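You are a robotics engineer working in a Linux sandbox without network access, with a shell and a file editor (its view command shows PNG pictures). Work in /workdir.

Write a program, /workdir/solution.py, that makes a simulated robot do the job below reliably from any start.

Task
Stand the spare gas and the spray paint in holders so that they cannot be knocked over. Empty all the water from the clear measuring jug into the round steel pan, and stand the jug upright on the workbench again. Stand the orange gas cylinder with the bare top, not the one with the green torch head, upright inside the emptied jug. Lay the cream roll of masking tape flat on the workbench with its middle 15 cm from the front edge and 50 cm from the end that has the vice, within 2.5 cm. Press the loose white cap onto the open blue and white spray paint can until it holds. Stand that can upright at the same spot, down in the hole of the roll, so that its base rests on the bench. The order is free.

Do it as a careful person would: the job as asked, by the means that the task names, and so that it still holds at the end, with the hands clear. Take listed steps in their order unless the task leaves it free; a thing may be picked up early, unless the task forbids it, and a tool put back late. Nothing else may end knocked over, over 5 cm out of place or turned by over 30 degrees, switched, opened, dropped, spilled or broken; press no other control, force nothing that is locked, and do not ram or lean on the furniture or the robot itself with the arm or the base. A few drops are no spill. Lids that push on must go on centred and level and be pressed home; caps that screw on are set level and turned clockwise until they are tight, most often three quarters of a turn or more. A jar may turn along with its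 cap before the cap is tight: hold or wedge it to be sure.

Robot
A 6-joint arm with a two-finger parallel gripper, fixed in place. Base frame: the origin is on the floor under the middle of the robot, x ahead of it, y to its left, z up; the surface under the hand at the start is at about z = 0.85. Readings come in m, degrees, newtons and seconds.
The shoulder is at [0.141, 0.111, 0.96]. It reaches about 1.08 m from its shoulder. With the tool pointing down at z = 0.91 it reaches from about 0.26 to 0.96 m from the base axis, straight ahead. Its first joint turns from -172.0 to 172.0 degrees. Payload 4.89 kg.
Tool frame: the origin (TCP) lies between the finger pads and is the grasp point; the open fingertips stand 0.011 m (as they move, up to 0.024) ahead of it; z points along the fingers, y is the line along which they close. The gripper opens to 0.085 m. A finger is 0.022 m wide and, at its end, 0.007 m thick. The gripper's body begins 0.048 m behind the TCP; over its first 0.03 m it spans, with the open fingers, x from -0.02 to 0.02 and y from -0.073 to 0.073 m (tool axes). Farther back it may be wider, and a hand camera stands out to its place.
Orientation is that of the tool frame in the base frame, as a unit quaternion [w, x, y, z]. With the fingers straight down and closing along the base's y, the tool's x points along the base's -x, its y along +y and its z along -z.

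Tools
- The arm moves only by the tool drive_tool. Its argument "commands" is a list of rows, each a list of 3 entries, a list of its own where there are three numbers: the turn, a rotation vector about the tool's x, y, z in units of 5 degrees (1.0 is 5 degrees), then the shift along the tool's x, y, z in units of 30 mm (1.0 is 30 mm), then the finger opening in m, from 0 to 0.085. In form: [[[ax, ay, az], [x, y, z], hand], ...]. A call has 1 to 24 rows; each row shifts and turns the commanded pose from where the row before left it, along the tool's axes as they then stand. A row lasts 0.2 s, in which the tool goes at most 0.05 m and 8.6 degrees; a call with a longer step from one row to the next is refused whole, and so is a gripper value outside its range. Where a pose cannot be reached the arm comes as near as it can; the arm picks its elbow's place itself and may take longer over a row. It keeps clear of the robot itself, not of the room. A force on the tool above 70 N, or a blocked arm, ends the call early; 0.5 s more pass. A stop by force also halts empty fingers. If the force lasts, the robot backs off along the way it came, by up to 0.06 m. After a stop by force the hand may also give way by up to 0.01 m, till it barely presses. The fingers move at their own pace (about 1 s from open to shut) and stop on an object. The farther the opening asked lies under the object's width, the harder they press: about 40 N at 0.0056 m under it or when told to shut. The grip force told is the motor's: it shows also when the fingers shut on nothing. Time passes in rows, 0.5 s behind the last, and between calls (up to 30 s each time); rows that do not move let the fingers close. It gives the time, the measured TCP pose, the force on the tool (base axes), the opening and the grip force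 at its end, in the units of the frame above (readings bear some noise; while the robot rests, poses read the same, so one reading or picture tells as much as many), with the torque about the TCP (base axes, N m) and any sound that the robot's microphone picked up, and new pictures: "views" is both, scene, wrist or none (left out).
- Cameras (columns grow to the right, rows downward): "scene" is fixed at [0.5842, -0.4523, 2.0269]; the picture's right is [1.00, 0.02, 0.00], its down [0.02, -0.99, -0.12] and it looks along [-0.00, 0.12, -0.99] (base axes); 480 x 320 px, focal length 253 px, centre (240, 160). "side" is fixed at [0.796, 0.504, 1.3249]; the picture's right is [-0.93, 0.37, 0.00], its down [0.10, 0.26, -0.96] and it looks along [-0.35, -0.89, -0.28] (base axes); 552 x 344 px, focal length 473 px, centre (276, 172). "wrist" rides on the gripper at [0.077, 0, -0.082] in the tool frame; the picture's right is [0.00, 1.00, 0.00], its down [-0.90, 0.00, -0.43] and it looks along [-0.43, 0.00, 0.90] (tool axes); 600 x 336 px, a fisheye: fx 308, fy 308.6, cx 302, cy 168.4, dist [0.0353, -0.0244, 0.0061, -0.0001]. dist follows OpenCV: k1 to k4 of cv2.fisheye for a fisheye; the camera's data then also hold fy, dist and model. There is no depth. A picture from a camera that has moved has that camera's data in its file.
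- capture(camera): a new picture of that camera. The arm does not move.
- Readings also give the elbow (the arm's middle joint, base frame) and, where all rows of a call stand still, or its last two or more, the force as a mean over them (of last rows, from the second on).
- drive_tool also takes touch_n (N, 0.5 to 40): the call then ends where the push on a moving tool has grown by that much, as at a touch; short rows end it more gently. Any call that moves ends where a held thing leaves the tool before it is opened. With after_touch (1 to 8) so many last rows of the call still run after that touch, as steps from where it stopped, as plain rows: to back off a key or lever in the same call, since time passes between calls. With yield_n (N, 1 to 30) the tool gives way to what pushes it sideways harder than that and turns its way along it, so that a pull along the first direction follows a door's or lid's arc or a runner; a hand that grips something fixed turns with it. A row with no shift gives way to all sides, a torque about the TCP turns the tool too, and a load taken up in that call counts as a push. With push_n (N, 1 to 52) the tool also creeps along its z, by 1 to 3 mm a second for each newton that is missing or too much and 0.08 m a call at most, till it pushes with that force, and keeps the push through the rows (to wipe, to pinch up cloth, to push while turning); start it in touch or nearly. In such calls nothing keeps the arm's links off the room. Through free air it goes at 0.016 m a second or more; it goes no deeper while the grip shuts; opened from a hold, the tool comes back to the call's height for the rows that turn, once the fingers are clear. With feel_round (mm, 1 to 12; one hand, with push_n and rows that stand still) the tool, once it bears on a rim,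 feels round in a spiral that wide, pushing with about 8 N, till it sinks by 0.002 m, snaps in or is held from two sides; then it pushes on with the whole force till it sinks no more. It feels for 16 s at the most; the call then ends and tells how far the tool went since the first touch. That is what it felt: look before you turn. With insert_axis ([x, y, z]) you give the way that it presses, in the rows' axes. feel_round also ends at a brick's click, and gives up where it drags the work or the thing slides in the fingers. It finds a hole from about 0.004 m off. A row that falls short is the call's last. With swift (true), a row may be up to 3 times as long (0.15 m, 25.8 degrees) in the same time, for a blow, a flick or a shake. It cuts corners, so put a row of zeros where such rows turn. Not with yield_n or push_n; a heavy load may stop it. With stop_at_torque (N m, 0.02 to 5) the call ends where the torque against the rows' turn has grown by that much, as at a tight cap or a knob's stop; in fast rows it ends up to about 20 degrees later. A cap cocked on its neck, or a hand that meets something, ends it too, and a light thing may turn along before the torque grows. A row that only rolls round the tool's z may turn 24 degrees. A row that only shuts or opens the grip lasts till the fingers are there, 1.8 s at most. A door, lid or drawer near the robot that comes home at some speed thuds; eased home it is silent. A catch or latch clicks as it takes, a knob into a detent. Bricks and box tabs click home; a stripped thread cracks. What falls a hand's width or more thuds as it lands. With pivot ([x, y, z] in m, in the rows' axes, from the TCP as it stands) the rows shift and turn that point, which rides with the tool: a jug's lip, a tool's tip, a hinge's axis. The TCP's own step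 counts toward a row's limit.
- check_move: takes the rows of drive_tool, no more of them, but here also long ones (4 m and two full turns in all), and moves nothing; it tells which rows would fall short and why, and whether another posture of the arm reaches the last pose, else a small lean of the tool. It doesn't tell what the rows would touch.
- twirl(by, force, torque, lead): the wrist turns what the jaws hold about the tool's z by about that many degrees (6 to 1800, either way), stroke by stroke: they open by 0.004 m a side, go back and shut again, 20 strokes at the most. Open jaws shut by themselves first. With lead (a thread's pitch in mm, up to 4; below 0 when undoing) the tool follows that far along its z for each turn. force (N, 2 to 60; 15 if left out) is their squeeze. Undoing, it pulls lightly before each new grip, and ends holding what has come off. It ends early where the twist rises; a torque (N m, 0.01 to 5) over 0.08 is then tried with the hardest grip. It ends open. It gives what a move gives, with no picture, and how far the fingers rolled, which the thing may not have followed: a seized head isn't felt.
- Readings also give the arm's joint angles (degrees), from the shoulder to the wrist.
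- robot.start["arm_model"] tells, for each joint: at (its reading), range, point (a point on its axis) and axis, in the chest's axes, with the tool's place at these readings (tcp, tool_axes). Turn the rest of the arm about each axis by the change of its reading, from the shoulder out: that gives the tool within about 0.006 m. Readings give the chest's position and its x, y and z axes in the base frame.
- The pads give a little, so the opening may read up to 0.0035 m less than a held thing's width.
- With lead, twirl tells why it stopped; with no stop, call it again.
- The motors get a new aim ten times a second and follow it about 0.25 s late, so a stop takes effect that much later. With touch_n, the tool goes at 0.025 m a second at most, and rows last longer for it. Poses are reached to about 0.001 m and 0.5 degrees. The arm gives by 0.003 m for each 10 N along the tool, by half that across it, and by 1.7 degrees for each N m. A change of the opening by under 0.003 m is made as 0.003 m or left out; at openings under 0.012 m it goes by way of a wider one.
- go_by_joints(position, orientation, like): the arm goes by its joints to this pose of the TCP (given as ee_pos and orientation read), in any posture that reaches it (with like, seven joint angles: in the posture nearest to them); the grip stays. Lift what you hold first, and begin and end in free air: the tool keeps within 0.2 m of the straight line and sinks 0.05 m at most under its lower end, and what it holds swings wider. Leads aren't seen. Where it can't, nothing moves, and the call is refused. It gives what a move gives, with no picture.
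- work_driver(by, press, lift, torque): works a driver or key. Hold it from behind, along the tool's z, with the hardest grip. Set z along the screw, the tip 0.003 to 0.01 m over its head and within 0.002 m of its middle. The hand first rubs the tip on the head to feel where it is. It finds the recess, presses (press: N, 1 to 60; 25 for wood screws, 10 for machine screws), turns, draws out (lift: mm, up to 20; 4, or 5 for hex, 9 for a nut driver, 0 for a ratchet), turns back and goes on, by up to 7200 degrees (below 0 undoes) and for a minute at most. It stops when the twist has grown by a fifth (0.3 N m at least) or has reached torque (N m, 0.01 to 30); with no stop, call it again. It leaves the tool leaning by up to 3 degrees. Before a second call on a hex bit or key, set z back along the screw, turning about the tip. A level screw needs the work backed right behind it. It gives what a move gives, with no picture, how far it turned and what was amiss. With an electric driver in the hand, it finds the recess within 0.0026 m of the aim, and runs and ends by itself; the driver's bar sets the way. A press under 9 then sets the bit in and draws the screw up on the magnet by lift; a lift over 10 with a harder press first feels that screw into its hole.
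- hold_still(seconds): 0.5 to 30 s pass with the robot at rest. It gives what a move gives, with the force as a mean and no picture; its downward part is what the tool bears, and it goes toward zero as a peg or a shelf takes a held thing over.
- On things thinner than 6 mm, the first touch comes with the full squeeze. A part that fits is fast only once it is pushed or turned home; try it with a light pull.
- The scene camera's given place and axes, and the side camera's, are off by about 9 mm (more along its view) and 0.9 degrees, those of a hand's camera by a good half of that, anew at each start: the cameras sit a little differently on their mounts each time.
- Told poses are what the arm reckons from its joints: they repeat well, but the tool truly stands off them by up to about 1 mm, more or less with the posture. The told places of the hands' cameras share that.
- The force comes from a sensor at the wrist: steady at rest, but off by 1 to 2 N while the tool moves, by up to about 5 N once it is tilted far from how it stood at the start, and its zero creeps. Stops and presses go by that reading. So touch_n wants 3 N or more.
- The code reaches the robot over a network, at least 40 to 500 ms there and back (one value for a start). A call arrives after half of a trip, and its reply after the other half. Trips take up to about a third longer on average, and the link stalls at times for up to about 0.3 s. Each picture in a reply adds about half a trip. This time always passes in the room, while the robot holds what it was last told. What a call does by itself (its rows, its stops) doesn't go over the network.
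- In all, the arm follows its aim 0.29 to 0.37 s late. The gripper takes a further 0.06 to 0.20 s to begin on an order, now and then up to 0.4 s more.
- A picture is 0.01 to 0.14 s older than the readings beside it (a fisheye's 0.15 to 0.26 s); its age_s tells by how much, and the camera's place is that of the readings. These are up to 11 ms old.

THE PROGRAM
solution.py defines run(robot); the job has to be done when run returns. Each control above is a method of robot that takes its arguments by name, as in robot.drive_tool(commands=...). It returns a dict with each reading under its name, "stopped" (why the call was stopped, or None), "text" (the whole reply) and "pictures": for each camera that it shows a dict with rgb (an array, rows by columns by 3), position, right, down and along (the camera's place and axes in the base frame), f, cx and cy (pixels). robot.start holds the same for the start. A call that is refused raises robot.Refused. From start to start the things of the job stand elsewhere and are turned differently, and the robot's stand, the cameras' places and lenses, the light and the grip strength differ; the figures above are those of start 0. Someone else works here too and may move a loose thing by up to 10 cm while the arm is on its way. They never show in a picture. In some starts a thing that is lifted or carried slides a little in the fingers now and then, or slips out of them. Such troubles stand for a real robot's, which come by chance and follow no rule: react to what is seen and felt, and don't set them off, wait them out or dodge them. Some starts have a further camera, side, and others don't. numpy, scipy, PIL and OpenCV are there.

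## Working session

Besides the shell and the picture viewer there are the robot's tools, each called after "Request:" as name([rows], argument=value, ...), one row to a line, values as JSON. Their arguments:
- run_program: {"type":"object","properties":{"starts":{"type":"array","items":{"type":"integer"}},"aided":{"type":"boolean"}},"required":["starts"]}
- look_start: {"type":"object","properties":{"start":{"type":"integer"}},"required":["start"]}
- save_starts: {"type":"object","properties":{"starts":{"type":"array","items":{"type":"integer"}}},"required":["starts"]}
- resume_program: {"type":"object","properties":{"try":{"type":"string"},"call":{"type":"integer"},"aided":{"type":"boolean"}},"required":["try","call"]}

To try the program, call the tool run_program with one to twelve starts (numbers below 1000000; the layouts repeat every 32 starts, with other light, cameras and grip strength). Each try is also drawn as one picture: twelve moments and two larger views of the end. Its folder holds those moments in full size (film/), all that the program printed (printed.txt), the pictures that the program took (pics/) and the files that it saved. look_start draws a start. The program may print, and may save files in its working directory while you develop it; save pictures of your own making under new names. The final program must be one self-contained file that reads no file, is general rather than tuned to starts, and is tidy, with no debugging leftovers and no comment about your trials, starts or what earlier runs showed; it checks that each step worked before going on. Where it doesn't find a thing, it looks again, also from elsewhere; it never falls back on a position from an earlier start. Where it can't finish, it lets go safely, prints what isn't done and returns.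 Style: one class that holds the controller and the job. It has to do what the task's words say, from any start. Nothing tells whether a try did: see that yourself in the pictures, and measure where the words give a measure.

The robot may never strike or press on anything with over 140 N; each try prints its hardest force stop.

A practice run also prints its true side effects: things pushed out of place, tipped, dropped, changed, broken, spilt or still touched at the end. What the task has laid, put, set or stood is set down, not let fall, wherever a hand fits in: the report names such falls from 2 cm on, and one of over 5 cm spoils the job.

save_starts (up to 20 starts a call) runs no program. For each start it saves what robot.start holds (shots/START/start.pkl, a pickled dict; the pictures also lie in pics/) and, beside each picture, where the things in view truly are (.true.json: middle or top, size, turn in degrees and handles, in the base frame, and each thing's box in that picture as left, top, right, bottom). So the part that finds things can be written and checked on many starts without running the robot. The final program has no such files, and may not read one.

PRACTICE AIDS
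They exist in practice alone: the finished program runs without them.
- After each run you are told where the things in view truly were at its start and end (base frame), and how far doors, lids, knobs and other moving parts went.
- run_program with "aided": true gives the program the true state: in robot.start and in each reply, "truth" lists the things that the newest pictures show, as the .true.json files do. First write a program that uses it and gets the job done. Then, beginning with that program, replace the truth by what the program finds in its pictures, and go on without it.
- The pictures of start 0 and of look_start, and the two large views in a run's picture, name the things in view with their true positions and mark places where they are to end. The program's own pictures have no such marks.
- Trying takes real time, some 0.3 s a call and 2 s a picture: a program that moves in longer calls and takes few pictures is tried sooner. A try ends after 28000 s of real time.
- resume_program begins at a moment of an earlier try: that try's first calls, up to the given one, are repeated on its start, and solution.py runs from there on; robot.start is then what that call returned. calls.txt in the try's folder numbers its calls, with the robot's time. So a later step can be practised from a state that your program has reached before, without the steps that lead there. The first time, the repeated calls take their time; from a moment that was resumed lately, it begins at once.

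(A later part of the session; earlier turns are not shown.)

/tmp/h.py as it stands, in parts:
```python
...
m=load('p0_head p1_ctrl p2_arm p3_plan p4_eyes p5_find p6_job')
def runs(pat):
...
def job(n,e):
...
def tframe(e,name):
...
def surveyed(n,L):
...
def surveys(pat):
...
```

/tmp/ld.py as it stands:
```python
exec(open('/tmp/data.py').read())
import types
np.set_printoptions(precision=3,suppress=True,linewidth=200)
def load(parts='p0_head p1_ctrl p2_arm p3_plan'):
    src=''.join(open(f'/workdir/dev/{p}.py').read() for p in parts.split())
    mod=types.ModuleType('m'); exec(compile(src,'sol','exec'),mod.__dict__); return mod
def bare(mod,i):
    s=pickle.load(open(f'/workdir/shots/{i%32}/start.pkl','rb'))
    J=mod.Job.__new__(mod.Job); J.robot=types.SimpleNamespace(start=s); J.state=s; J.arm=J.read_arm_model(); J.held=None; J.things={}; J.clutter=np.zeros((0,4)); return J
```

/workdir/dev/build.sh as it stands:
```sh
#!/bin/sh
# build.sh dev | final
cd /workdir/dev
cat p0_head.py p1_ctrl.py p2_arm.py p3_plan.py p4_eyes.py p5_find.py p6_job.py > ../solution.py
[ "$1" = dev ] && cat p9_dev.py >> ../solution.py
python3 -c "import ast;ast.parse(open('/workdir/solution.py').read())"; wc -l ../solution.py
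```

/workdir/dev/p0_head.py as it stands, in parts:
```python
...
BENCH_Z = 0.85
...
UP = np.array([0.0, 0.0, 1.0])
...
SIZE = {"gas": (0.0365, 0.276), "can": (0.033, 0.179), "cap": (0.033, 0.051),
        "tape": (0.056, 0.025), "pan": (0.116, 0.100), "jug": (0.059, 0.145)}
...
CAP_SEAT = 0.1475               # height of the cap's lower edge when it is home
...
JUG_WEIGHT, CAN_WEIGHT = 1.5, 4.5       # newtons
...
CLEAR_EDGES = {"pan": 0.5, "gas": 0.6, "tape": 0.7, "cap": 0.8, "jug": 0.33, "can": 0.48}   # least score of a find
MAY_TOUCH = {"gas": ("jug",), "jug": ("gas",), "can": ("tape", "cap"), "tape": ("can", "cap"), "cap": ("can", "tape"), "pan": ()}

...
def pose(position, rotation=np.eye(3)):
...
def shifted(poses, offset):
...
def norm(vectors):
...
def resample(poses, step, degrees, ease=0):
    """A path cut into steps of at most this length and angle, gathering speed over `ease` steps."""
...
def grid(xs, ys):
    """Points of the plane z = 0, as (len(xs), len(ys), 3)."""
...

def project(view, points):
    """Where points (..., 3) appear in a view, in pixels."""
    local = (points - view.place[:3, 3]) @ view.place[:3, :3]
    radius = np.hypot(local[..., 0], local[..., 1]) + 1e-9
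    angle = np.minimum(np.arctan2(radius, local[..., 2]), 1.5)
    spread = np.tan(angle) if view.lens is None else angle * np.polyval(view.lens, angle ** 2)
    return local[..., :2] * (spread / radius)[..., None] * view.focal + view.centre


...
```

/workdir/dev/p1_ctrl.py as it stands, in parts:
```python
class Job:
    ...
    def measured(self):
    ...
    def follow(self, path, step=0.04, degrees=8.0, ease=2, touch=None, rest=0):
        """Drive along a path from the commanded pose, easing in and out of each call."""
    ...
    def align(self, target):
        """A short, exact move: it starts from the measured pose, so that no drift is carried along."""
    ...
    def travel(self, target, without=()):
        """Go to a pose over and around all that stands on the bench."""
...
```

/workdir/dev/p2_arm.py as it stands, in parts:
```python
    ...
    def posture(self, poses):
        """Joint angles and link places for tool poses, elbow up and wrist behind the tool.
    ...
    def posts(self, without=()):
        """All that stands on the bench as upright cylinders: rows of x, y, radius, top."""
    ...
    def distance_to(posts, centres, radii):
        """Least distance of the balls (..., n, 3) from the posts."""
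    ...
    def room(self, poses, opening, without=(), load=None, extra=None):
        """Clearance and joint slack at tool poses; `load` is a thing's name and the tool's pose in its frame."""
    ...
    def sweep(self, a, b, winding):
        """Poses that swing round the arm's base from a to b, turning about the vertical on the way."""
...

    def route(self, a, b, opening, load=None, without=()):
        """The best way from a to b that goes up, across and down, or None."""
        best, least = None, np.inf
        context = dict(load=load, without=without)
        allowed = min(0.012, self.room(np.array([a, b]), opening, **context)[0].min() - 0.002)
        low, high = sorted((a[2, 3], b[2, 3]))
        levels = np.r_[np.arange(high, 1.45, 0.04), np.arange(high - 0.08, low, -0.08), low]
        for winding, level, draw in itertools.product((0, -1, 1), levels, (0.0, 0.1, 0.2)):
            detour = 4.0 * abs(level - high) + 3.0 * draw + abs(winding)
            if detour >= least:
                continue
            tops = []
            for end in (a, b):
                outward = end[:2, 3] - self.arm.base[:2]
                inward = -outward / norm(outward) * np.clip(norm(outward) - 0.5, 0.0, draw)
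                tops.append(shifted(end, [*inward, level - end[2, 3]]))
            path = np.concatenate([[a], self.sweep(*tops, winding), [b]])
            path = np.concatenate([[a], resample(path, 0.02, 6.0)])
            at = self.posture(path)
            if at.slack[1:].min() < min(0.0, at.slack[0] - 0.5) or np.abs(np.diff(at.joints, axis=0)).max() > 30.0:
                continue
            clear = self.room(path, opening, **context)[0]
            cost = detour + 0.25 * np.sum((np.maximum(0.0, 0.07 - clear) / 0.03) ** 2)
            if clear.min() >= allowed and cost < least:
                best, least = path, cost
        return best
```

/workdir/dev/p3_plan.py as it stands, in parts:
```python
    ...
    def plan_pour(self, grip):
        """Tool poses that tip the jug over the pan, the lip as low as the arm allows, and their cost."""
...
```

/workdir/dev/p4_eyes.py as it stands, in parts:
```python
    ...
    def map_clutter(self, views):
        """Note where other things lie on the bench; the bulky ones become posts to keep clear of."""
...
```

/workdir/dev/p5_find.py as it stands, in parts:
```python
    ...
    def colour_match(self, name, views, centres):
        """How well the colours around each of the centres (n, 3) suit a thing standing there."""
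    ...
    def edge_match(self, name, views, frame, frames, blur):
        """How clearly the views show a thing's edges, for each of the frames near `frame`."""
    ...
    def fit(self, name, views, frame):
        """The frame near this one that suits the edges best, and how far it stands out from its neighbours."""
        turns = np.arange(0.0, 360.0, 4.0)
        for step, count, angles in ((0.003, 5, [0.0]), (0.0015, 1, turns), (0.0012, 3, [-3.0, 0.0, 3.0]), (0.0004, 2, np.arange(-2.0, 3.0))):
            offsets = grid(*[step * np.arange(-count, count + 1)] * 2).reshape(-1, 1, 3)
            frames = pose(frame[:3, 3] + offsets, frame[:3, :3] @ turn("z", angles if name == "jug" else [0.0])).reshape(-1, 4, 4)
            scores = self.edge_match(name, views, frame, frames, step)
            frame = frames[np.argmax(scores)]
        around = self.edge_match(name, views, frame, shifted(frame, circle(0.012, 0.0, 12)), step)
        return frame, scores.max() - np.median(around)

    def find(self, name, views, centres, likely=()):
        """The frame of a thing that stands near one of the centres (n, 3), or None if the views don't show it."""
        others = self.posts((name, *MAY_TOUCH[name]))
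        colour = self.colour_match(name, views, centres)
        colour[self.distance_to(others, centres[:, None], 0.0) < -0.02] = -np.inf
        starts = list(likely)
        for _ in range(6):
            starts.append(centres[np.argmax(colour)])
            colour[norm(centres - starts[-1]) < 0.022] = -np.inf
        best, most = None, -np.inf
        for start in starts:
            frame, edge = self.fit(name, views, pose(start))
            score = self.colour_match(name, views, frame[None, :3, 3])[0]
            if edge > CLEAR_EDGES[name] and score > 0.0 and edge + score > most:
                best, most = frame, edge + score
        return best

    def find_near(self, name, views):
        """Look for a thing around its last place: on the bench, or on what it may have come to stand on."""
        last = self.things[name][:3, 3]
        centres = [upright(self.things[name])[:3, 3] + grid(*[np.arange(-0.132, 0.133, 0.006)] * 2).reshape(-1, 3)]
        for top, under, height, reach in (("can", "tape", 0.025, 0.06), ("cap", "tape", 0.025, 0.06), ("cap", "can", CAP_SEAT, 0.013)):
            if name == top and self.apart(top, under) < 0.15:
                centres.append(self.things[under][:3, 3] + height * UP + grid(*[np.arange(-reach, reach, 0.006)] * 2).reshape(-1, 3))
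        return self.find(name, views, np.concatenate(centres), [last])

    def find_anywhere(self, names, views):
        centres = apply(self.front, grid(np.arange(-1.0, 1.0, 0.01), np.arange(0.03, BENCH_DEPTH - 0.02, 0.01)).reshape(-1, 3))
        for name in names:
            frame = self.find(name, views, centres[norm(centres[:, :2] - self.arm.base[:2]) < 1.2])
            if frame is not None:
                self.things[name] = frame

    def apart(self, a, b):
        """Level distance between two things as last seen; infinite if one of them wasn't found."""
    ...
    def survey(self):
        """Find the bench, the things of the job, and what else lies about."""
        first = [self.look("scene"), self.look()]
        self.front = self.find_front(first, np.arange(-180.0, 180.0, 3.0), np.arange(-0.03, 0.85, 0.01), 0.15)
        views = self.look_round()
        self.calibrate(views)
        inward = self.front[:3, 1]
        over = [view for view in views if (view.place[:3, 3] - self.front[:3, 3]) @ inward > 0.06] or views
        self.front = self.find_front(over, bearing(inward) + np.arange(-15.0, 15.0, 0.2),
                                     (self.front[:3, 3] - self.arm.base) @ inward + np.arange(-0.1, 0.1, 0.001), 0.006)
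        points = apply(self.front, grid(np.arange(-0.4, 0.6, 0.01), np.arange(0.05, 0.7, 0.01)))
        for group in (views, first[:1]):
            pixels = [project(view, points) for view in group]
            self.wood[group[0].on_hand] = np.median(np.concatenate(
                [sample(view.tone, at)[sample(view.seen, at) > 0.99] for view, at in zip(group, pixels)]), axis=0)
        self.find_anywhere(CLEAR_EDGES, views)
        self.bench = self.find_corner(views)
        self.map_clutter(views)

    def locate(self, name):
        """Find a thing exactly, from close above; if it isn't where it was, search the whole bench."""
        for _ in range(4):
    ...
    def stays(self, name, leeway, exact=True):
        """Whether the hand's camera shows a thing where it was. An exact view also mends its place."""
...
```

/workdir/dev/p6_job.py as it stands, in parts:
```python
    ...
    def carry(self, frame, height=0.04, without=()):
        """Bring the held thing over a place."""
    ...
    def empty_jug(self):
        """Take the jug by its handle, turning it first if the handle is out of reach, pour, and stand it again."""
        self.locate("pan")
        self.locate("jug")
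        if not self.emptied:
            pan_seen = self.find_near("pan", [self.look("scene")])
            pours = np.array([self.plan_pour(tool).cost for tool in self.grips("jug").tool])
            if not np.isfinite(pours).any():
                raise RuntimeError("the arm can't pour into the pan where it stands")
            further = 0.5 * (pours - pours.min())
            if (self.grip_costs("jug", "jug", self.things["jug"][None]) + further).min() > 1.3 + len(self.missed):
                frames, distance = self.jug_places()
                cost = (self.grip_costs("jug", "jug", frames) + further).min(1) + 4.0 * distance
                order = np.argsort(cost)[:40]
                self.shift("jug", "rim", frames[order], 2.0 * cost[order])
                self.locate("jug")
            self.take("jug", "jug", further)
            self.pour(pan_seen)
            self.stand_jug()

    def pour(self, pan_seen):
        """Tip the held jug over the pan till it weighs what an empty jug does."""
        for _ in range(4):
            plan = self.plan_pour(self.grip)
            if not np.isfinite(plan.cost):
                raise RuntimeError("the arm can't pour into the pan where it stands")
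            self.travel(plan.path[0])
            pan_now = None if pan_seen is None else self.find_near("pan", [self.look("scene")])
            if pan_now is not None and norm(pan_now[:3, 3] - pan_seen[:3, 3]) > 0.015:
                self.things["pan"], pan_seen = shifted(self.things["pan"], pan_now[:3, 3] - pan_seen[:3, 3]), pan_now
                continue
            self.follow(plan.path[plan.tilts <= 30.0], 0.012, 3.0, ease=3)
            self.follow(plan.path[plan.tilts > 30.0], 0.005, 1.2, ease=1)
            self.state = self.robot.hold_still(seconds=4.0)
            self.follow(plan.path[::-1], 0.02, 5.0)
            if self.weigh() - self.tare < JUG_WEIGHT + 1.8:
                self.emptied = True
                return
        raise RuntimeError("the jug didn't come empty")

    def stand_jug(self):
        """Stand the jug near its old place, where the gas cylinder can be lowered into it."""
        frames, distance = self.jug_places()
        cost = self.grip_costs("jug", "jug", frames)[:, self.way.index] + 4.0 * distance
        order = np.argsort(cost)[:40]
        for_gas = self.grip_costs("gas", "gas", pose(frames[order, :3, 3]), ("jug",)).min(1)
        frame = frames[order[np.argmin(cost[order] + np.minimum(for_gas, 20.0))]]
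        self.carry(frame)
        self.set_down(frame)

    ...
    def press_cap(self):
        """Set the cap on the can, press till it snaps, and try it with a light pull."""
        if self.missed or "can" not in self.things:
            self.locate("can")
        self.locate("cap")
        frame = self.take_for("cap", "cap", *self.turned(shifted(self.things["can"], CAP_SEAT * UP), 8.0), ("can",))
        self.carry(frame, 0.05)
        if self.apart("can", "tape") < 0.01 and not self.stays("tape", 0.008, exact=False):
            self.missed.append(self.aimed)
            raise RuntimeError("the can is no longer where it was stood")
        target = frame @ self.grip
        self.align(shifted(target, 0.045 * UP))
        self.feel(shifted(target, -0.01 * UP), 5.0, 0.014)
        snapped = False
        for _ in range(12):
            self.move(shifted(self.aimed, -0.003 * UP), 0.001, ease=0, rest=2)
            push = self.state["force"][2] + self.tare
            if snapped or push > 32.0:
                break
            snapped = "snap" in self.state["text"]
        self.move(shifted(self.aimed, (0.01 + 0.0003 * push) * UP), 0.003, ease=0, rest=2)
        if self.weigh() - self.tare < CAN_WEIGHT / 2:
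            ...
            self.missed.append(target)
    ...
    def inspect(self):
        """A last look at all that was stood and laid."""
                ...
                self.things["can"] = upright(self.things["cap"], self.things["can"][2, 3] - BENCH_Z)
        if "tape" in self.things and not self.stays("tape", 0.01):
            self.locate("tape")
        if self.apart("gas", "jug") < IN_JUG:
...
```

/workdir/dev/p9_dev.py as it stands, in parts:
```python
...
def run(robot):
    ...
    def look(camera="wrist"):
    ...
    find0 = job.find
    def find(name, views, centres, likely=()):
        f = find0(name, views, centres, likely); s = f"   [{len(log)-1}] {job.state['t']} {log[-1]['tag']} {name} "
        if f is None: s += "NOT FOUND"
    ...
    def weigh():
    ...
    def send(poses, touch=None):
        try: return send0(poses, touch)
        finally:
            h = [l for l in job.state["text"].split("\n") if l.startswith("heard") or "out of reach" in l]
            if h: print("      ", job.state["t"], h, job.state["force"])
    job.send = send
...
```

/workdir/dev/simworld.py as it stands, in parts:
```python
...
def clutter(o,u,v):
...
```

View /workdir/v/m0.png

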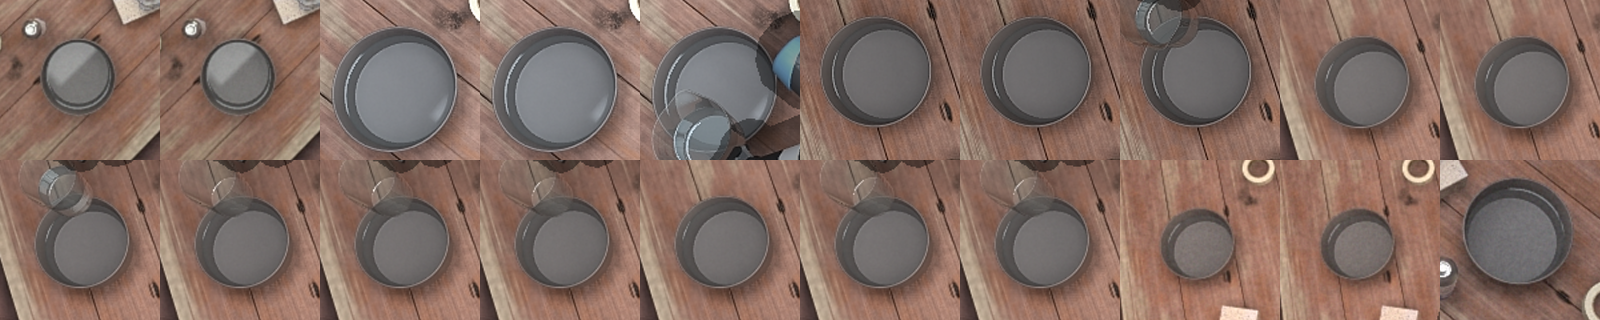

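```bash
cd /workdir && python3 - <<'EOF'
import re
def sub(p,a,b):
    s=open(p).read(); assert s.count(a)==1,(p,a,s.count(a)); open(p,'w').write(s.replace(a,b))
def between(p,a,b,new):
    s=open(p).read(); i=s.index(a); j=s.index(b,i); open(p,'w').write(s[:i]+new+s[j:])
P='dev/p5_find.py'
between(P,'    def find(self, name, views, centres, likely=()):','    def find_near(','''    def find(self, name, views, centres, likely=(), count=8):
        """The frame of a thing that stands near one of the centres (n, 3), or None if the views don't show it."""
        others = self.posts((name, *MAY_TOUCH[name], *(("cap",) if name == "can" and self.capped else ())))
        colour = self.colour_match(name, views, centres)
        colour[self.distance_to(others, centres[:, None], 0.0) < -0.02] = -np.inf
        ranked = []
        for _ in range(count):
            start, score = centres[np.argmax(colour)], colour.max()
            colour[norm(centres - start) < 0.022] = -np.inf
            edge = self.edge_match(name, views, pose(start), pose(start + square(0.015, 0.003)), 0.003)
            ranked.append((score + (edge.max() - np.median(edge)) / CLEAR_EDGES[name], start))
        ranked.sort(key=lambda entry: -entry[0])
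        best, most = None, -np.inf
        for start in [*likely, *(start for _, start in ranked[:5])]:
            frame, edge = self.fit(name, views, pose(start))
            score = self.colour_match(name, views, frame[None, :3, 3])[0]
            if edge > CLEAR_EDGES[name] and score > 0.0 and edge + score > most:
                best, most = frame, edge + score
        return best

''')
sub(P,"offsets = grid(*[step * np.arange(-count, count + 1)] * 2).reshape(-1, 1, 3)","offsets = square(count * step, step)[:, None]")
sub(P,"grid(*[np.arange(-0.132, 0.133, 0.006)] * 2).reshape(-1, 3)]","square(0.132, 0.006)]")
sub(P,"grid(*[np.arange(-reach, reach, 0.006)] * 2).reshape(-1, 3))","square(reach, 0.006))")
sub(P,'("cap", "can", CAP_SEAT, 0.013)','("cap", "can", CAP_SEAT, 0.012)')
sub(P,'''< 1.2])
            if frame is not None:
                self.things[name] = frame
''','''< 1.2], count=30)
            if frame is not None:
                self.things[name] = frame
                self.clutter = self.clutter[norm(self.clutter[:, :2] - frame[:2, 3]) > SIZE[name][0]]

    def glimpse(self, name):
        """Roughly where the fixed camera shows a thing, by its colours alone, or None."""
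        centres = self.things[name][:3, 3] + square(0.15, 0.005)
        scores = self.colour_match(name, [self.look("scene")], centres)
        return centres[scores > scores.max() - 0.03].mean(0) if scores.max() > 0.55 else None
''')
sub(P,'''        self.map_clutter(views)
''','''        self.map_clutter(views)
        for name in ("gas", "can"):
            self.locate(name)
''')
sub('dev/p0_head.py','''def project(view, points):''','''def square(reach, step):
    """Level offsets (n, 3) that fill a square about the origin."""
    line = step * np.arange(-round(reach / step), round(reach / step) + 1)
    return grid(line, line).reshape(-1, 3)


def project(view, points):''')
sub('dev/p0_head.py','"can": ("tape", "cap"), "tape"','"can": ("tape",), "tape"')
P='dev/p6_job.py'
sub(P,'pan_seen = self.find_near("pan", [self.look("scene")])','pan_seen = self.glimpse("pan")')
between(P,'    def pour(self, pan_seen):','    def stand_jug(','''    def pour(self, pan_seen):
        """Tip the held jug over the pan till it weighs what an empty jug does."""
        weight = self.weigh() - self.tare
        for _ in range(4):
            plan = self.plan_pour(self.grip)
            if not np.isfinite(plan.cost):
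                raise RuntimeError("the arm can't pour into the pan where it stands")
            self.travel(plan.path[0])
            pan_now = self.glimpse("pan")
            if pan_seen is not None and pan_now is not None and norm(pan_now - pan_seen) > 0.025:
                self.things["pan"], pan_seen = shifted(self.things["pan"], pan_now - pan_seen), pan_now
                continue
            before = self.weigh()
            self.follow(plan.path[plan.tilts <= 30.0], 0.012, 3.0, ease=3)
            self.follow(plan.path[plan.tilts > 30.0], 0.005, 1.2, ease=1)
            self.state = self.robot.hold_still(seconds=4.0)
            self.follow(plan.path[::-1], 0.02, 5.0, rest=2)
            weight -= before - self.weigh()
            if weight < JUG_WEIGHT + 1.0:
                self.emptied = True
                return
        raise RuntimeError("the jug didn't come empty")

''')
P='dev/p2_arm.py'
s=open(P).read(); i=s.index('    def route(')
open(P,'w').write(s[:i]+'''    def route(self, a, b, opening, load=None, without=()):
        """The best way from a to b that goes up, across and down, or None. A load is kept low where there is room."""
        best, least = None, np.inf
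        context = dict(load=load, without=without)
        allowed = min(0.012, self.room(np.array([a, b]), opening, **context)[0].min() - 0.002)
        low, high = sorted((a[2, 3], b[2, 3]))
        levels = np.r_[np.arange(high, 1.45, 0.04), np.arange(high - 0.08, low, -0.08), low]
        for winding, level, draw, late in itertools.product((0, -1, 1), levels, (0.0, 0.1, 0.2), (20, 16, 12, 8, 4, 0) if load else (0,)):
            detour = 4.0 * abs(level - high) + 3.0 * draw + abs(winding) + 0.5 * max(0.0, level - a[2, 3]) * (20 - late) * bool(load)
            if detour >= least:
                continue
            tops = []
            for end in (a, b):
                outward = end[:2, 3] - self.arm.base[:2]
                inward = -outward / norm(outward) * np.clip(norm(outward) - 0.5, 0.0, draw)
                tops.append(shifted(end, [*inward, level - end[2, 3]]))
            across = self.sweep(*tops, winding)
            path = np.concatenate([[a], shifted(across[:late + 1], min(0.0, a[2, 3] - level) * UP * bool(late)), across[late:], [b]])
            path = np.concatenate([[a], resample(path, 0.02, 6.0)])
            at = self.posture(path)
            if at.slack[1:].min() < min(0.0, at.slack[0] - 0.5) or np.abs(np.diff(at.joints, axis=0)).max() > 30.0:
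                continue
            clear = self.room(path, opening, **context)[0]
            cost = detour + 0.25 * np.sum((np.maximum(0.0, 0.07 - clear) / 0.03) ** 2)
            if clear.min() >= allowed and cost < least:
                best, least = path, cost
        return best
''')
P='dev/p9_dev.py'
sub(P,'def find(name, views, centres, likely=()):\n        f = find0(name, views, centres, likely)','def find(name, views, centres, likely=(), count=8):\n        f = find0(name, views, centres, likely, count)')
sub(P,'''        try: return send0(poses, touch)
''','''        held, grip = job.held, job.grip
        try: return send0(poses, touch)
''')
sub(P,'''            if h: print(''','''            if held and not job.held: print("      SLIP", held, job.state["t"], (job.measured() @ np.linalg.inv(grip))[:3, 3].round(3), [f.function for f in inspect.stack()[1:7]])
            if h: print(''')
EOF
cat > /tmp/a6.py <<'EOF'
exec(open('/tmp/h.py').read())
for n,J,V,e,L in surveys(sys.argv[1]):
    J.things={}; t0=time.time(); J.find_anywhere(m.CLEAR_EDGES,V)
    print(n,{k:(round(1000*m.norm(J.things[k][:3,3]-tframe(e,k)[:3,3]),1) if k in J.things else None) for k in m.CLEAR_EDGES if INV[k] in e['truth']},round(time.time()-t0))
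EOF
python3 /tmp/a6.py 011,013 | sed 's/np.float64//g'
```

```text
011_start10 {'pan': (1.9), 'gas': (2.4), 'tape': (1.9), 'cap': (1.2), 'jug': (0.6), 'can': (1.2)} 16
011_start11 {'pan': (2.0), 'gas': (1.8), 'tape': (2.2), 'cap': (2.1), 'jug': (0.9), 'can': (2.0)} 15
011_start12 {'pan': (0.5), 'gas': (0.4), 'tape': (1.7), 'cap': (1.0), 'jug': (0.9), 'can': (2.0)} 15
011_start13 {'pan': (0.7), 'gas': (1.5), 'tape': (3.0), 'cap': (1.7), 'jug': (3.8), 'can': (1.0)} 16
011_start14 {'pan': (3.1), 'gas': (0.6), 'tape': (0.5), 'cap': (1.3), 'jug': (2.5), 'can': (1.3)} 16
011_start15 {'pan': (3.7), 'gas': (3.7), 'tape': (3.0), 'cap': (2.5), 'jug': (3.2), 'can': (2.9)} 15
011_start16 {'pan': (3.7), 'gas': (1.5), 'tape': (0.4), 'cap': (0.9), 'jug': (1.6), 'can': (1.4)} 15
011_start17 {'pan': (1.3), 'gas': (1.0), 'tape': (1.5), 'cap': (1.4), 'jug': (1.3), 'can': (1.3)} 16
011_start18 {'pan': (3.2), 'gas': (0.5), 'tape': (1.1), 'cap': (0.2), 'jug': (0.7), 'can': (0.4)} 16
011_start19 {'pan': (1.5), 'gas': (1.9), 'tape': (1.9), 'cap': (2.3), 'jug': (1.3), 'can': (1.4)} 16
011_start8 {'pan': (3.4), 'gas': (1.2), 'tape': (1.0), 'cap': (1.3), 'jug': (0.9), 'can': (1.5)} 17
011_start9 {'pan': (2.7), 'gas': (2.0), 'tape': (3.4), 'cap': (2.8), 'jug': (2.0), 'can': (3.5)} 16
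013_start0 {'pan': (2.5), 'gas': (2.1), 'tape': (1.7), 'cap': (2.3), 'jug': (1.2), 'can': (1.9)} 16
013_start1 {'pan': (1.9), 'gas': (0.7), 'tape': (1.4), 'cap': (0.9), 'jug': (2.1), 'can': (1.8)} 16
013_start2 {'pan': (1.1), 'gas': (2.0), 'tape': (1.0), 'cap': (1.5), 'jug': (458.1), 'can': (2.5)} 16
013_start3 {'pan': (2.7), 'gas': (0.8), 'tape': (0.9), 'cap': (0.7), 'jug': (1.7), 'can': (0.6)} 16
013_start4 {'pan': (3.6), 'gas': (1.8), 'tape': (1.7), 'cap': (1.4), 'jug': (2.1), 'can': (0.2)} 15
013_start5 {'pan': (2.5), 'gas': (0.5), 'tape': (0.3), 'cap': (0.3), 'jug': (2.2), 'can': (0.9)} 15
```

```bash
cd /workdir && cat > /tmp/ed.py <<'EOF'
def sub(p,a,b):
    p='/workdir/dev/'+p; s=open(p).read(); assert s.count(a)==1,(p,a,s.count(a)); open(p,'w').write(s.replace(a,b))
def between(p,a,b,new):
    p='/workdir/dev/'+p; s=open(p).read(); i=s.index(a); j=s.index(b,i) if b else len(s); open(p,'w').write(s[:i]+new+s[j:])
EOF
python3 - <<'EOF'
exec(open('/tmp/ed.py').read())
sub('p5_find.py','''            frame = self.find(name, views, centres[norm(centres[:, :2] - self.arm.base[:2]) < 1.2], count=30)''',
'''            in_reach = norm(centres[:, :2] - self.arm.base[:2]) < (1.2 if name == "pan" else 1.05)
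            frame = self.find(name, views, centres[in_reach], count=30)''')
sub('p2_arm.py','''            if clear.min() >= allowed and cost < least:''','''            if load:
                feet = (path @ np.linalg.inv(load[1]))[:, None, :3, 3]
                cost += 0.5 * ((norm(feet[..., :2] - self.litter[:, :2]) < SIZE[load[0]][0]) & (feet[..., 2] < BENCH_Z + 0.07)).any(1).sum()
            if clear.min() >= allowed and cost < least:''')
EOF
cat > /tmp/rep.py <<'EOF'
import glob,sys,re
for d in sorted(glob.glob('/workdir/runs/'+sys.argv[1]+'_start*'),key=lambda d:int(d.split('start')[1])):
    try: L=open(d+'/out.txt').read().split('\n')
    except: L=open(d+'/printed.txt').read().split('\n')
    out=[]
    for l in L:
        e=re.search(r' err ([\d.]+)',l); y=re.search(r' yaw (-?\d+)',l); w=re.search(r'weigh (\w+) (-?[\d.]+)',l)
        if re.search('NOT FOUND|Trouble|TILT|Not done|Trace|Error|SLIP|thud|reach|File',l) or e and float(e[1])>(8 if 'stays' in l and 'gas' in l else 4.5) or y and abs(int(y[1]))>3: out.append(l.strip()[:150])
    print('==',d.split('/')[-1],[re.search(r'weigh \w+ (-?[\d.]+)',l)[1] for l in L if 'weigh ' in l][:8],L[-2][-8:])
    for l in out[:int(sys.argv[2]) if len(sys.argv)>2 else 8]: print('    ',l)
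EOF
dev/build.sh dev
```

```text
1274 ../solution.py
```

Request:
run_program(starts=[2,3,5,20,21,22,23,24,25,26,27,28], aided=true)

```text
start 2: the program ran to its end; ended at 509 s after 194 calls; force stops 0; side effects: none; picture: runs/014_start2/film.png
truly, at the start (base frame, m): measuring jug middle [0.736, -0.347, 0.922], turned -132.0 degrees; quench pan middle [0.668, -0.797, 0.9], turned 1.0 degrees; workbench top top [0.849, -0.424, 0.85], turned -135.0 degrees; gas cylinder middle [0.657, -0.179, 0.988], turned 148.0 degrees; masking tape middle [0.34, -0.869, 0.862], turned -44.0 degrees; spray can middle [0.414, -0.363, 0.939], turned -1.0 degrees
truly, at the end (base frame, m): measuring jug middle [0.577, -0.383, 0.922], turned 61.0 degrees; quench pan middle [0.668, -0.797, 0.9], turned 1.0 degrees; workbench top top [0.849, -0.424, 0.85], turned -135.0 degrees; gas cylinder middle [0.568, -0.396, 0.992], turned 130.0 degrees; masking tape middle [0.389, -0.53, 0.862], turned 76.0 degrees; spray can middle [0.388, -0.525, 0.939], turned 0.0 degrees; lid middle [0.388, -0.525, 1.023], turned -117.0 degrees
truly, parts that move: vice jaw slides from 0 (shut) to 80 (open) mm: 0 at the start, 0 to 0 on the way, 0 at the end; vice screw bar turns from 0 (shut) to 200 (open) degrees: 0 at the start, 0 to 0 on the way, 0 at the end

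start 3: the program ran to its end; ended at 420 s after 165 calls; force stops 0; side effects: none; picture: runs/014_start3/film.png
truly, at the start (base frame, m): measuring jug middle [0.624, -0.264, 0.922], turned -56.0 degrees; quench pan middle [0.69, -0.802, 0.9], turned -166.0 degrees; workbench top top [0.884, -0.389, 0.85], turned -135.0 degrees; gas cylinder middle [0.803, -0.1, 0.988], turned -73.0 degrees; masking tape middle [0.291, -0.67, 0.862], turned -37.0 degrees; spray can middle [0.474, -0.321, 0.939], turned -32.0 degrees
truly, at the end (base frame, m): measuring jug middle [0.632, -0.243, 0.922], turned 60.0 degrees; quench pan middle [0.69, -0.802, 0.9], turned -166.0 degrees; workbench top top [0.884, -0.389, 0.85], turned -135.0 degrees; gas cylinder middle [0.626, -0.258, 0.992], turned -73.0 degrees; masking tape middle [0.425, -0.496, 0.862], turned -21.0 degrees; spray can middle [0.424, -0.495, 0.939], turned -62.0 degrees; lid middle [0.424, -0.495, 1.023], turned -119.0 degrees
truly, parts that move: vice jaw slides from 0 (shut) to 80 (open) mm: 0 at the start, 0 to 0 on the way, 0 at the end; vice screw bar turns from 0 (shut) to 200 (open) degrees: 0 at the start, 0 to 0 on the way, 0 at the end

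start 5: the program ran to its end; ended at 453 s after 180 calls; force stops 0; side effects: none; picture: runs/014_start5/film.png
truly, at the start (base frame, m): measuring jug middle [0.555, -0.219, 0.922], turned 9.0 degrees; quench pan middle [0.594, -0.636, 0.9], turned -141.0 degrees; workbench top top [0.813, -0.389, 0.85], turned -135.0 degrees; gas cylinder middle [0.767, -0.25, 0.988], turned -104.0 degrees; masking tape middle [0.426, -0.835, 0.862], turned 116.0 degrees; spray can middle [0.507, -0.466, 0.939], turned -66.0 degrees; lid middle [0.212, -0.523, 0.876], turned -135.0 degrees
truly, at the end (base frame, m): measuring jug middle [0.579, -0.218, 0.922], turned 38.0 degrees; quench pan middle [0.594, -0.636, 0.9], turned -141.0 degrees; workbench top top [0.813, -0.389, 0.85], turned -135.0 degrees; gas cylinder middle [0.568, -0.228, 0.992], turned -89.0 degrees; masking tape middle [0.355, -0.494, 0.862], turned 134.0 degrees; spray can middle [0.355, -0.493, 0.939], turned -81.0 degrees; lid middle [0.355, -0.493, 1.023], turned -119.0 degrees
truly, parts that move: vice jaw slides from 0 (shut) to 80 (open) mm: 0 at the start, 0 to 0 on the way, 0 at the end; vice screw bar turns from 0 (shut) to 200 (open) degrees: 0 at the start, 0 to 0 on the way, 0 at the end

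start 20: the program ran to its end; ended at 406 s after 170 calls; force stops 0; side effects: none; picture: runs/014_start20/film.png
truly, at the start (base frame, m): measuring jug middle [0.674, -0.205, 0.922], turned 8.0 degrees; quench pan middle [0.614, -0.699, 0.9], turned -94.0 degrees; workbench top top [0.778, -0.354, 0.85], turned -135.0 degrees; gas cylinder middle [0.433, -0.194, 0.988], turned 144.0 degrees; masking tape middle [0.269, -0.84, 0.862], turned 158.0 degrees; spray can middle [0.404, -0.345, 0.939], turned -136.0 degrees
truly, at the end (base frame, m): measuring jug middle [0.699, -0.169, 0.922], turned 39.0 degrees; quench pan middle [0.614, -0.699, 0.9], turned -94.0 degrees; workbench top top [0.778, -0.354, 0.85], turned -135.0 degrees; gas cylinder middle [0.687, -0.175, 0.992], turned 118.0 degrees; masking tape middle [0.317, -0.458, 0.862], turned -144.0 degrees; spray can middle [0.317, -0.459, 0.939], turned -151.0 degrees; brazed steel bracket middle [0.795, -0.413, 0.94], turned -135.0 degrees; welding magnet middle [0.816, -0.409, 0.925], turned -135.0 degrees
truly, parts that move: vice jaw slides from 0 (shut) to 80 (open) mm: 0 at the start, 0 to 0 on the way, 0 at the end; vice screw bar turns from 0 (shut) to 200 (open) degrees: 0 at the start, 0 to 0 on the way, 0 at the end

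start 21: the program ran to its end; ended at 579 s after 226 calls; force stops 0; side effects: none; picture: runs/014_start21/film.png
truly, at the start (base frame, m): measuring jug middle [0.62, -0.349, 0.922], turned -51.0 degrees; quench pan middle [0.684, -0.722, 0.9], turned -34.0 degrees; workbench top top [0.849, -0.353, 0.85], turned -135.0 degrees; gas cylinder middle [0.827, -0.085, 0.988], turned 17.0 degrees; masking tape middle [0.439, -0.587, 0.862], turned -45.0 degrees; spray can middle [0.392, -0.311, 0.939], turned -120.0 degrees; lid middle [0.248, -0.488, 0.876], turned -135.0 degrees; vice jaw middle [0.063, -0.587, 0.92], slid to 0.0 (shut 0.0, open 0.08); vice screw bar middle [0.011, -0.534, 0.896], turned to 0.0 degrees (shut 0.0, open 200.0)
truly, at the end (base frame, m): measuring jug middle [0.615, -0.266, 0.922], turned -161.0 degrees; quench pan middle [0.684, -0.722, 0.9], turned -34.0 degrees; workbench top top [0.849, -0.353, 0.85], turned -135.0 degrees; gas cylinder middle [0.63, -0.263, 0.992], turned 17.0 degrees; masking tape middle [0.388, -0.46, 0.862], turned -13.0 degrees; spray can middle [0.386, -0.459, 0.939], turned -120.0 degrees; lid middle [0.386, -0.459, 1.023], turned -120.0 degrees; brazed steel bracket middle [0.866, -0.412, 0.94], turned -135.0 degrees
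truly, parts that move: vice jaw slides from 0 (shut) to 80 (open) mm: 0 at the start, 0 to 0 on the way, 0 at the end; vice screw bar turns from 0 (shut) to 200 (open) degrees: 0 at the start, 0 to 0 on the way, 0 at the end

start 22: the program ran to its end; ended at 418 s after 149 calls; force stops 0; side effects: none; picture: runs/014_start22/film.png
truly, at the start (base frame, m): measuring jug middle [0.635, -0.26, 0.922], turned 55.0 degrees; quench pan middle [0.745, -0.674, 0.9], turned -100.0 degrees; workbench top top [0.849, -0.283, 0.85], turned -135.0 degrees; gas cylinder middle [0.676, -0.039, 0.988], turned -123.0 degrees; masking tape middle [0.43, -0.789, 0.862], turned 115.0 degrees; spray can middle [0.549, -0.431, 0.939], turned -106.0 degrees
truly, at the end (base frame, m): measuring jug middle [0.634, -0.259, 0.922], turned 79.0 degrees; quench pan middle [0.745, -0.674, 0.9], turned -100.0 degrees; workbench top top [0.849, -0.283, 0.85], turned -135.0 degrees; gas cylinder middle [0.631, -0.273, 0.992], turned -138.0 degrees; masking tape middle [0.39, -0.385, 0.862], turned 98.0 degrees; spray can middle [0.391, -0.385, 0.939], turned -106.0 degrees; lid middle [0.391, -0.385, 1.023], turned -120.0 degrees; brazed steel bracket middle [0.866, -0.342, 0.94], turned -135.0 degrees; welding magnet middle [0.886, -0.338, 0.925], turned -135.0 degrees
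truly, parts that move: vice jaw slides from 0 (shut) to 80 (open) mm: 0 at the start, 0 to 0 on the way, 0 at the end; vice screw bar turns from 0 (shut) to 200 (open) degrees: 0 at the start, 0 to 0 on the way, 0 at the end

start 23: the program ran to its end; ended at 389 s after 165 calls; force stops 0; side effects: none; picture: runs/014_start23/film.png
truly, at the start (base frame, m): measuring jug middle [0.579, -0.344, 0.922], turned 156.0 degrees; quench pan middle [0.715, -0.805, 0.9], turned 31.0 degrees; workbench top top [0.849, -0.424, 0.85], turned -135.0 degrees; gas cylinder middle [0.793, -0.16, 0.988], turned 129.0 degrees; masking tape middle [0.412, -0.771, 0.862], turned -137.0 degrees; spray can middle [0.464, -0.437, 0.939], turned 174.0 degrees
truly, at the end (base frame, m): measuring jug middle [0.618, -0.343, 0.922], turned 61.0 degrees; quench pan middle [0.715, -0.805, 0.9], turned 31.0 degrees; workbench top top [0.849, -0.424, 0.85], turned -135.0 degrees; gas cylinder middle [0.611, -0.359, 0.992], turned 112.0 degrees; masking tape middle [0.389, -0.534, 0.862], turned -93.0 degrees; spray can middle [0.392, -0.532, 0.939], turned 144.0 degrees; lid middle [0.392, -0.532, 1.023], turned -117.0 degrees; brazed steel bracket middle [0.866, -0.483, 0.94], turned -135.0 degrees
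truly, parts that move: vice jaw slides from 0 (shut) to 80 (open) mm: 0 at the start, 0 to 0 on the way, 0 at the end; vice screw bar turns from 0 (shut) to 200 (open) degrees: 0 at the start, 0 to 0 on the way, 0 at the end

start 24: the program ran to its end; ended at 436 s after 169 calls; force stops 0; side effects: none; picture: runs/014_start24/film.png
truly, at the start (base frame, m): measuring jug middle [0.552, -0.196, 0.922], turned 57.0 degrees; quench pan middle [0.61, -0.643, 0.9], turned 162.0 degrees; workbench top top [0.813, -0.318, 0.85], turned -135.0 degrees; gas cylinder middle [0.738, -0.136, 0.988], turned -67.0 degrees; masking tape middle [0.318, -0.701, 0.862], turned -41.0 degrees; spray can middle [0.517, -0.422, 0.939], turned -86.0 degrees
truly, at the end (base frame, m): measuring jug middle [0.625, -0.166, 0.922], turned -32.0 degrees; quench pan middle [0.61, -0.643, 0.9], turned 162.0 degrees; workbench top top [0.813, -0.318, 0.85], turned -135.0 degrees; gas cylinder middle [0.613, -0.158, 0.992], turned -27.0 degrees; masking tape middle [0.355, -0.423, 0.862], turned -26.0 degrees; spray can middle [0.357, -0.423, 0.939], turned -85.0 degrees; lid middle [0.357, -0.423, 1.023], turned -119.0 degrees
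truly, parts that move: vice jaw slides from 0 (shut) to 80 (open) mm: 0 at the start, 0 to 0 on the way, 0 at the end; vice screw bar turns from 0 (shut) to 200 (open) degrees: 0 at the start, 0 to 0 on the way, 0 at the end

start 25: the program ran to its end; ended at 524 s after 181 calls; force stops 0; side effects: none; picture: runs/014_start25/film.png
truly, at the start (base frame, m): measuring jug middle [0.665, -0.298, 0.922], turned -56.0 degrees; quench pan middle [0.581, -0.598, 0.9], turned 59.0 degrees; workbench top top [0.849, -0.353, 0.85], turned -135.0 degrees; gas cylinder middle [0.761, -0.184, 0.988], turned -145.0 degrees; masking tape middle [0.361, -0.86, 0.862], turned -117.0 degrees; spray can middle [0.496, -0.223, 0.939], turned 149.0 degrees
truly, at the end (base frame, m): measuring jug middle [0.746, -0.056, 0.922], turned -140.0 degrees; quench pan middle [0.581, -0.598, 0.9], turned 59.0 degrees; workbench top top [0.849, -0.353, 0.85], turned -135.0 degrees; gas cylinder middle [0.758, -0.048, 0.992], turned 140.0 degrees; masking tape middle [0.389, -0.455, 0.862], turned -86.0 degrees; spray can middle [0.389, -0.454, 0.939], turned 134.0 degrees
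truly, parts that move: vice jaw slides from 0 (shut) to 80 (open) mm: 0 at the start, 0 to 0 on the way, 0 at the end; vice screw bar turns from 0 (shut) to 200 (open) degrees: 0 at the start, 0 to 0 on the way, 0 at the end

start 26: the program ran to its end; ended at 356 s after 147 calls; force stops 0; side effects: none; picture: runs/014_start26/film.png
truly, at the start (base frame, m): measuring jug middle [0.588, -0.181, 0.922], turned 41.0 degrees; quench pan middle [0.627, -0.699, 0.9], turned 44.0 degrees; workbench top top [0.849, -0.353, 0.85], turned -135.0 degrees; gas cylinder middle [0.839, -0.195, 0.988], turned -28.0 degrees; masking tape middle [0.436, -0.475, 0.862], turned 139.0 degrees; spray can middle [0.443, -0.317, 0.939], turned 125.0 degrees
truly, at the end (base frame, m): measuring jug middle [0.619, -0.185, 0.922], turned 62.0 degrees; quench pan middle [0.627, -0.699, 0.9], turned 44.0 degrees; workbench top top [0.849, -0.353, 0.85], turned -135.0 degrees; gas cylinder middle [0.612, -0.2, 0.992], turned -28.0 degrees; masking tape middle [0.389, -0.461, 0.862], turned 168.0 degrees; spray can middle [0.391, -0.461, 0.939], turned 125.0 degrees; lid middle [0.391, -0.461, 1.023], turned -119.0 degrees
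truly, parts that move: vice jaw slides from 0 (shut) to 80 (open) mm: 0 at the start, 0 to 0 on the way, 0 at the end; vice screw bar turns from 0 (shut) to 200 (open) degrees: 0 at the start, 0 to 0 on the way, 0 at the end

start 27: the program ran to its end; ended at 675 s after 244 calls; force stops 0; side effects: none; picture: runs/014_start27/film.png
truly, at the start (base frame, m): measuring jug middle [0.518, -0.238, 0.922], turned -37.0 degrees; quench pan middle [0.643, -0.626, 0.9], turned 149.0 degrees; workbench top top [0.849, -0.353, 0.85], turned -135.0 degrees; gas cylinder middle [0.798, -0.232, 0.988], turned -69.0 degrees; masking tape middle [0.292, -0.61, 0.862], turned -145.0 degrees; spray can middle [0.498, -0.4, 0.939], turned -134.0 degrees; lid middle [0.248, -0.488, 0.876], turned -135.0 degrees
truly, at the end (base frame, m): measuring jug middle [0.56, -0.251, 0.922], turned 41.0 degrees; quench pan middle [0.643, -0.626, 0.9], turned 149.0 degrees; workbench top top [0.849, -0.353, 0.85], turned -135.0 degrees; gas cylinder middle [0.55, -0.264, 0.992], turned -69.0 degrees; masking tape middle [0.39, -0.459, 0.862], turned -128.0 degrees; spray can middle [0.391, -0.46, 0.939], turned -134.0 degrees; lid middle [0.391, -0.46, 1.023], turned -119.0 degrees
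truly, parts that move: vice jaw slides from 0 (shut) to 80 (open) mm: 0 at the start, 0 to 0 on the way, 0 at the end; vice screw bar turns from 0 (shut) to 200 (open) degrees: 0 at the start, 0 to 0 on the way, 0 at the end

start 28: the program ran to its end; ended at 662 s after 259 calls; force stops 0; side effects: none; picture: runs/014_start28/film.png
truly, at the start (base frame, m): measuring jug middle [0.599, -0.22, 0.922], turned 137.0 degrees; quench pan middle [0.572, -0.836, 0.9], turned -16.0 degrees; workbench top top [0.849, -0.424, 0.85], turned -135.0 degrees; gas cylinder middle [0.755, -0.101, 0.988], turned 38.0 degrees; masking tape middle [0.471, -0.556, 0.862], turned -58.0 degrees; spray can middle [0.482, -0.382, 0.939], turned 123.0 degrees
truly, at the end (base frame, m): measuring jug middle [0.634, -0.232, 0.922], turned 81.0 degrees; quench pan middle [0.572, -0.836, 0.9], turned -16.0 degrees; workbench top top [0.849, -0.424, 0.85], turned -135.0 degrees; gas cylinder middle [0.634, -0.248, 0.992], turned 38.0 degrees; masking tape middle [0.39, -0.53, 0.862], turned -88.0 degrees; spray can middle [0.39, -0.53, 0.939], turned 123.0 degrees; lid middle [0.39, -0.53, 1.023], turned -119.0 degrees
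truly, parts that move: vice jaw slides from 0 (shut) to 80 (open) mm: 0 at the start, 0 to 0 on the way, 0 at the end; vice screw bar turns from 0 (shut) to 200 (open) degrees: 0 at the start, 0 to 0 on the way, 0 at the end
```

```bash
cd /workdir && python3 /tmp/rep.py 014 10
```

```text
== 014_start2 ['6.8', '6.4', '1.1', '3.7']  cpu 106
     [7] 20.6 look_round/survey jug [1.1076, -0.0528, 0.85] e0.22 c0.37 err 458.6 yaw -142
     [12] 72.6 locate/empty_jug jug NOT FOUND
     [45] 491.6 stays/inspect tape NOT FOUND
== 014_start3 ['7.0', '6.0', '1.4', '5.4'] 6 cpu 81
     [37] 401.6 stays/inspect tape NOT FOUND
== 014_start5 ['6.1', '5.5', '0.9', '4.8'] 6 cpu 83
     SLIP cap 383.2 [ 0.211 -0.523  1.057] ['follow', 'travel', 'carry', 'press_cap', 'attempt', 'run']
     383.2 ['heard: thud'] [0.1, 0.1, -0.2]
     Trouble: the cap slipped out of the fingers
== 014_start20 ['6.9', '6.8', '2.1', '4.5'] 1 cpu 63
== 014_start21 ['7.0', '4.6', '0.4', '0.3', '0.1', '0.0', '0.5', '0.6'] 2 cpu 53
     [7] 22.1 look_round/survey pan [0.681, -0.7167, 0.85] e0.85 c0.87 err 6.1
     Trouble: the jug didn't come empty
     [45] 567.4 stays/inspect tape NOT FOUND
== 014_start22 ['6.7', '5.7', '0.4', '4.8'] 4 cpu 59
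== 014_start23 ['6.1', '5.4', '0.4', '4.2'] 7 cpu 49
     [18] 199.5 locate/stand_gas jug [0.6113, -0.3576, 0.85] e0.95 c0.63 err 1.3 yaw -4
== 014_start24 ['6.9', '5.7', '1.5', '1.7', '1.0', '4.6'] 9 cpu 86
     SLIP jug 179.0 [ 0.551 -0.227  0.905] ['follow', 'travel', 'carry', 'stand_jug', 'empty_jug', 'attempt']
     Trouble: the jug slipped out of the fingers
== 014_start25 ['7.3', '6.0', '1.0', '5.4'] 9 cpu 84
     [7] 23.2 look_round/survey jug NOT FOUND
== 014_start26 ['5.9', '5.5', '1.1', '4.9'] 4 cpu 49
== 014_start27 ['7.5', '6.0', '1.3', '1.5', '1.8', '1.8', '1.6', '1.5'] 7 cpu 99
     Trouble: the jug didn't come empty
== 014_start28 ['7.5', '6.8', '3.0', '2.7', '2.7', '2.7', '2.2', '2.4'] 7 cpu 73
     Trouble: the jug didn't come empty
     [48] 649.1 stays/inspect tape NOT FOUND
```

```bash
cd /workdir && python3 - <<'EOF'
exec(open('/tmp/ed.py').read())
sub('p6_job.py','''            weight -= before - self.weigh()
            if weight < JUG_WEIGHT + 1.0:
''','''            lost = before - self.weigh()
            weight -= lost
            if weight < JUG_WEIGHT + (1.5 if lost > 0.5 else 3.0):
''')
sub('p6_job.py','"""Tip the held jug over the pan till it weighs what an empty jug does."""','"""Tip the held jug over the pan till it is as light as an empty one, or nearly so and no more comes."""')
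sub('p6_job.py','''        self.carry(frame, 0.05)
        if self.apart''','''        self.carry(frame, 0.056)
        if self.apart''')
sub('p6_job.py','self.align(shifted(target, 0.045 * UP))','self.align(shifted(target, 0.052 * UP))')
sub('p6_job.py','''        if "tape" in self.things and not self.stays("tape", 0.01):
''','''        if "tape" in self.things:
''')
EOF
dev/build.sh dev; cat > /tmp/a7.py <<'EOF'
exec(open('/tmp/h.py').read())
for n,L in runs('014'):
    E=[i for i,e in enumerate(L) if e['tag'].startswith('stays/press_cap')]
    if not E: continue
    e=L[E[0]]; J,V=surveyed(n,L); J.map_clutter(V); J.things=dict(e['things']); J.held='cap'; J.grip=e['grip']
    a=m.shifted(J.things['cap']@J.grip,.04*m.UP); t0=time.time(); p=J.route(a,e['T'],.066,('cap',J.grip))
    z=p[:,2,3]-a[2,3]; k=np.argmax(z>.01); print(n,len(p),'rise after',round(m.norm(p[k,:2,3]-a[:2,3]),3),'of',round(m.norm(p[-1,:2,3]-a[:2,3]),3),'top',z.max().round(3),'clear',J.room(p,.066,load=('cap',J.grip))[0].min().round(3),len(J.litter),round(time.time()-t0,1))
EOF
python3 /tmp/a7.py
```

```text
1275 ../solution.py
014_start2 21 rise after 0.0 of 0.144 top 0.198 clear 0.019 908 0.6
014_start20 21 rise after 0.0 of 0.143 top 0.198 clear 0.018 1039 0.6
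014_start21 21 rise after 0.0 of 0.142 top 0.198 clear 0.019 854 0.6
014_start22 21 rise after 0.0 of 0.148 top 0.197 clear 0.018 1016 0.6
014_start23 21 rise after 0.0 of 0.145 top 0.198 clear 0.019 1078 0.6
014_start24 21 rise after 0.0 of 0.148 top 0.198 clear 0.018 908 0.6
014_start25 21 rise after 0.0 of 0.144 top 0.199 clear 0.019 909 0.6
014_start26 21 rise after 0.0 of 0.145 top 0.198 clear 0.019 1040 0.6
014_start27 21 rise after 0.0 of 0.145 top 0.198 clear 0.019 1017 0.6
014_start28 21 rise after 0.0 of 0.145 top 0.198 clear 0.019 1123 0.6
014_start3 21 rise after 0.0 of 0.144 top 0.198 clear 0.018 1105 0.6
014_start5 21 rise after 0.0 of 0.145 top 0.198 clear 0.019 1063 0.6
```

```bash
cd /workdir && python3 - <<'EOF'
exec(open('/tmp/ed.py').read())
between('p2_arm.py','    def route(',None,'''    def route(self, a, b, opening, load=None, without=()):
        """The best way from a to b that goes up, across and down, or None. A load is kept low where there is room."""
        best, least = None, np.inf
        context = dict(load=load, without=without)
        allowed = min(0.012, self.room(np.array([a, b]), opening, **context)[0].min() - 0.002)
        low, high = sorted((a[2, 3], b[2, 3]))
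        levels = np.r_[np.arange(high, 1.45, 0.04), np.arange(high - 0.08, low, -0.08), low]
        for winding, level, draw, late in itertools.product((0, -1, 1), levels, (0.0, 0.1, 0.2), (0, 5, 10, 15, 20)):
            cost = 4.0 * abs(level - high) + 3.0 * draw + abs(winding)
            if cost >= least or late and (load is None or level <= a[2, 3]):
                continue
            tops = []
            for end in (a, b):
                outward = end[:2, 3] - self.arm.base[:2]
                inward = -outward / norm(outward) * np.clip(norm(outward) - 0.5, 0.0, draw)
                tops.append(shifted(end, [*inward, level - end[2, 3]]))
            across = self.sweep(*tops, winding)
            first = shifted(across[:late + 1], (a[2, 3] - level) * UP) if late else a[None]
            path = np.concatenate([[a], resample(np.concatenate([[a], first, across[late:], [b]]), 0.02, 6.0)])
            if load is not None:
                feet = (path @ np.linalg.inv(load[1]))[:, :3, 3] - BENCH_Z * UP
                grazing = (norm(feet[:, None, :2] - self.litter[:, :2]) < SIZE[load[0]][0]).any(1) & (feet[:, 2] < 0.07)
                cost += 1.5 * feet[:, 2].sum() + 0.5 * grazing.sum()
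            at = self.posture(path)
            if cost >= least or at.slack[1:].min() < min(0.0, at.slack[0] - 0.5) or abs(np.diff(at.joints, axis=0)).max() > 30.0:
                continue
            clear = self.room(path, opening, **context)[0]
            cost += 0.25 * np.sum((np.maximum(0.0, (0.07 if load is None else 0.055) - clear) / 0.03) ** 2)
            if clear.min() >= allowed and cost < least:
                best, least = path, cost
        return best
''')
EOF
python3 /tmp/a7.py | head -4;  dev/build.sh dev
```

```text
014_start2 17 rise after 0.0 of 0.144 top 0.158 clear 0.019 908 1.1
014_start20 17 rise after 0.0 of 0.143 top 0.157 clear 0.018 1039 1.2
014_start21 17 rise after 0.0 of 0.142 top 0.158 clear 0.019 854 1.1
014_start22 17 rise after 0.0 of 0.148 top 0.157 clear 0.018 1016 1.2
1276 ../solution.py
```

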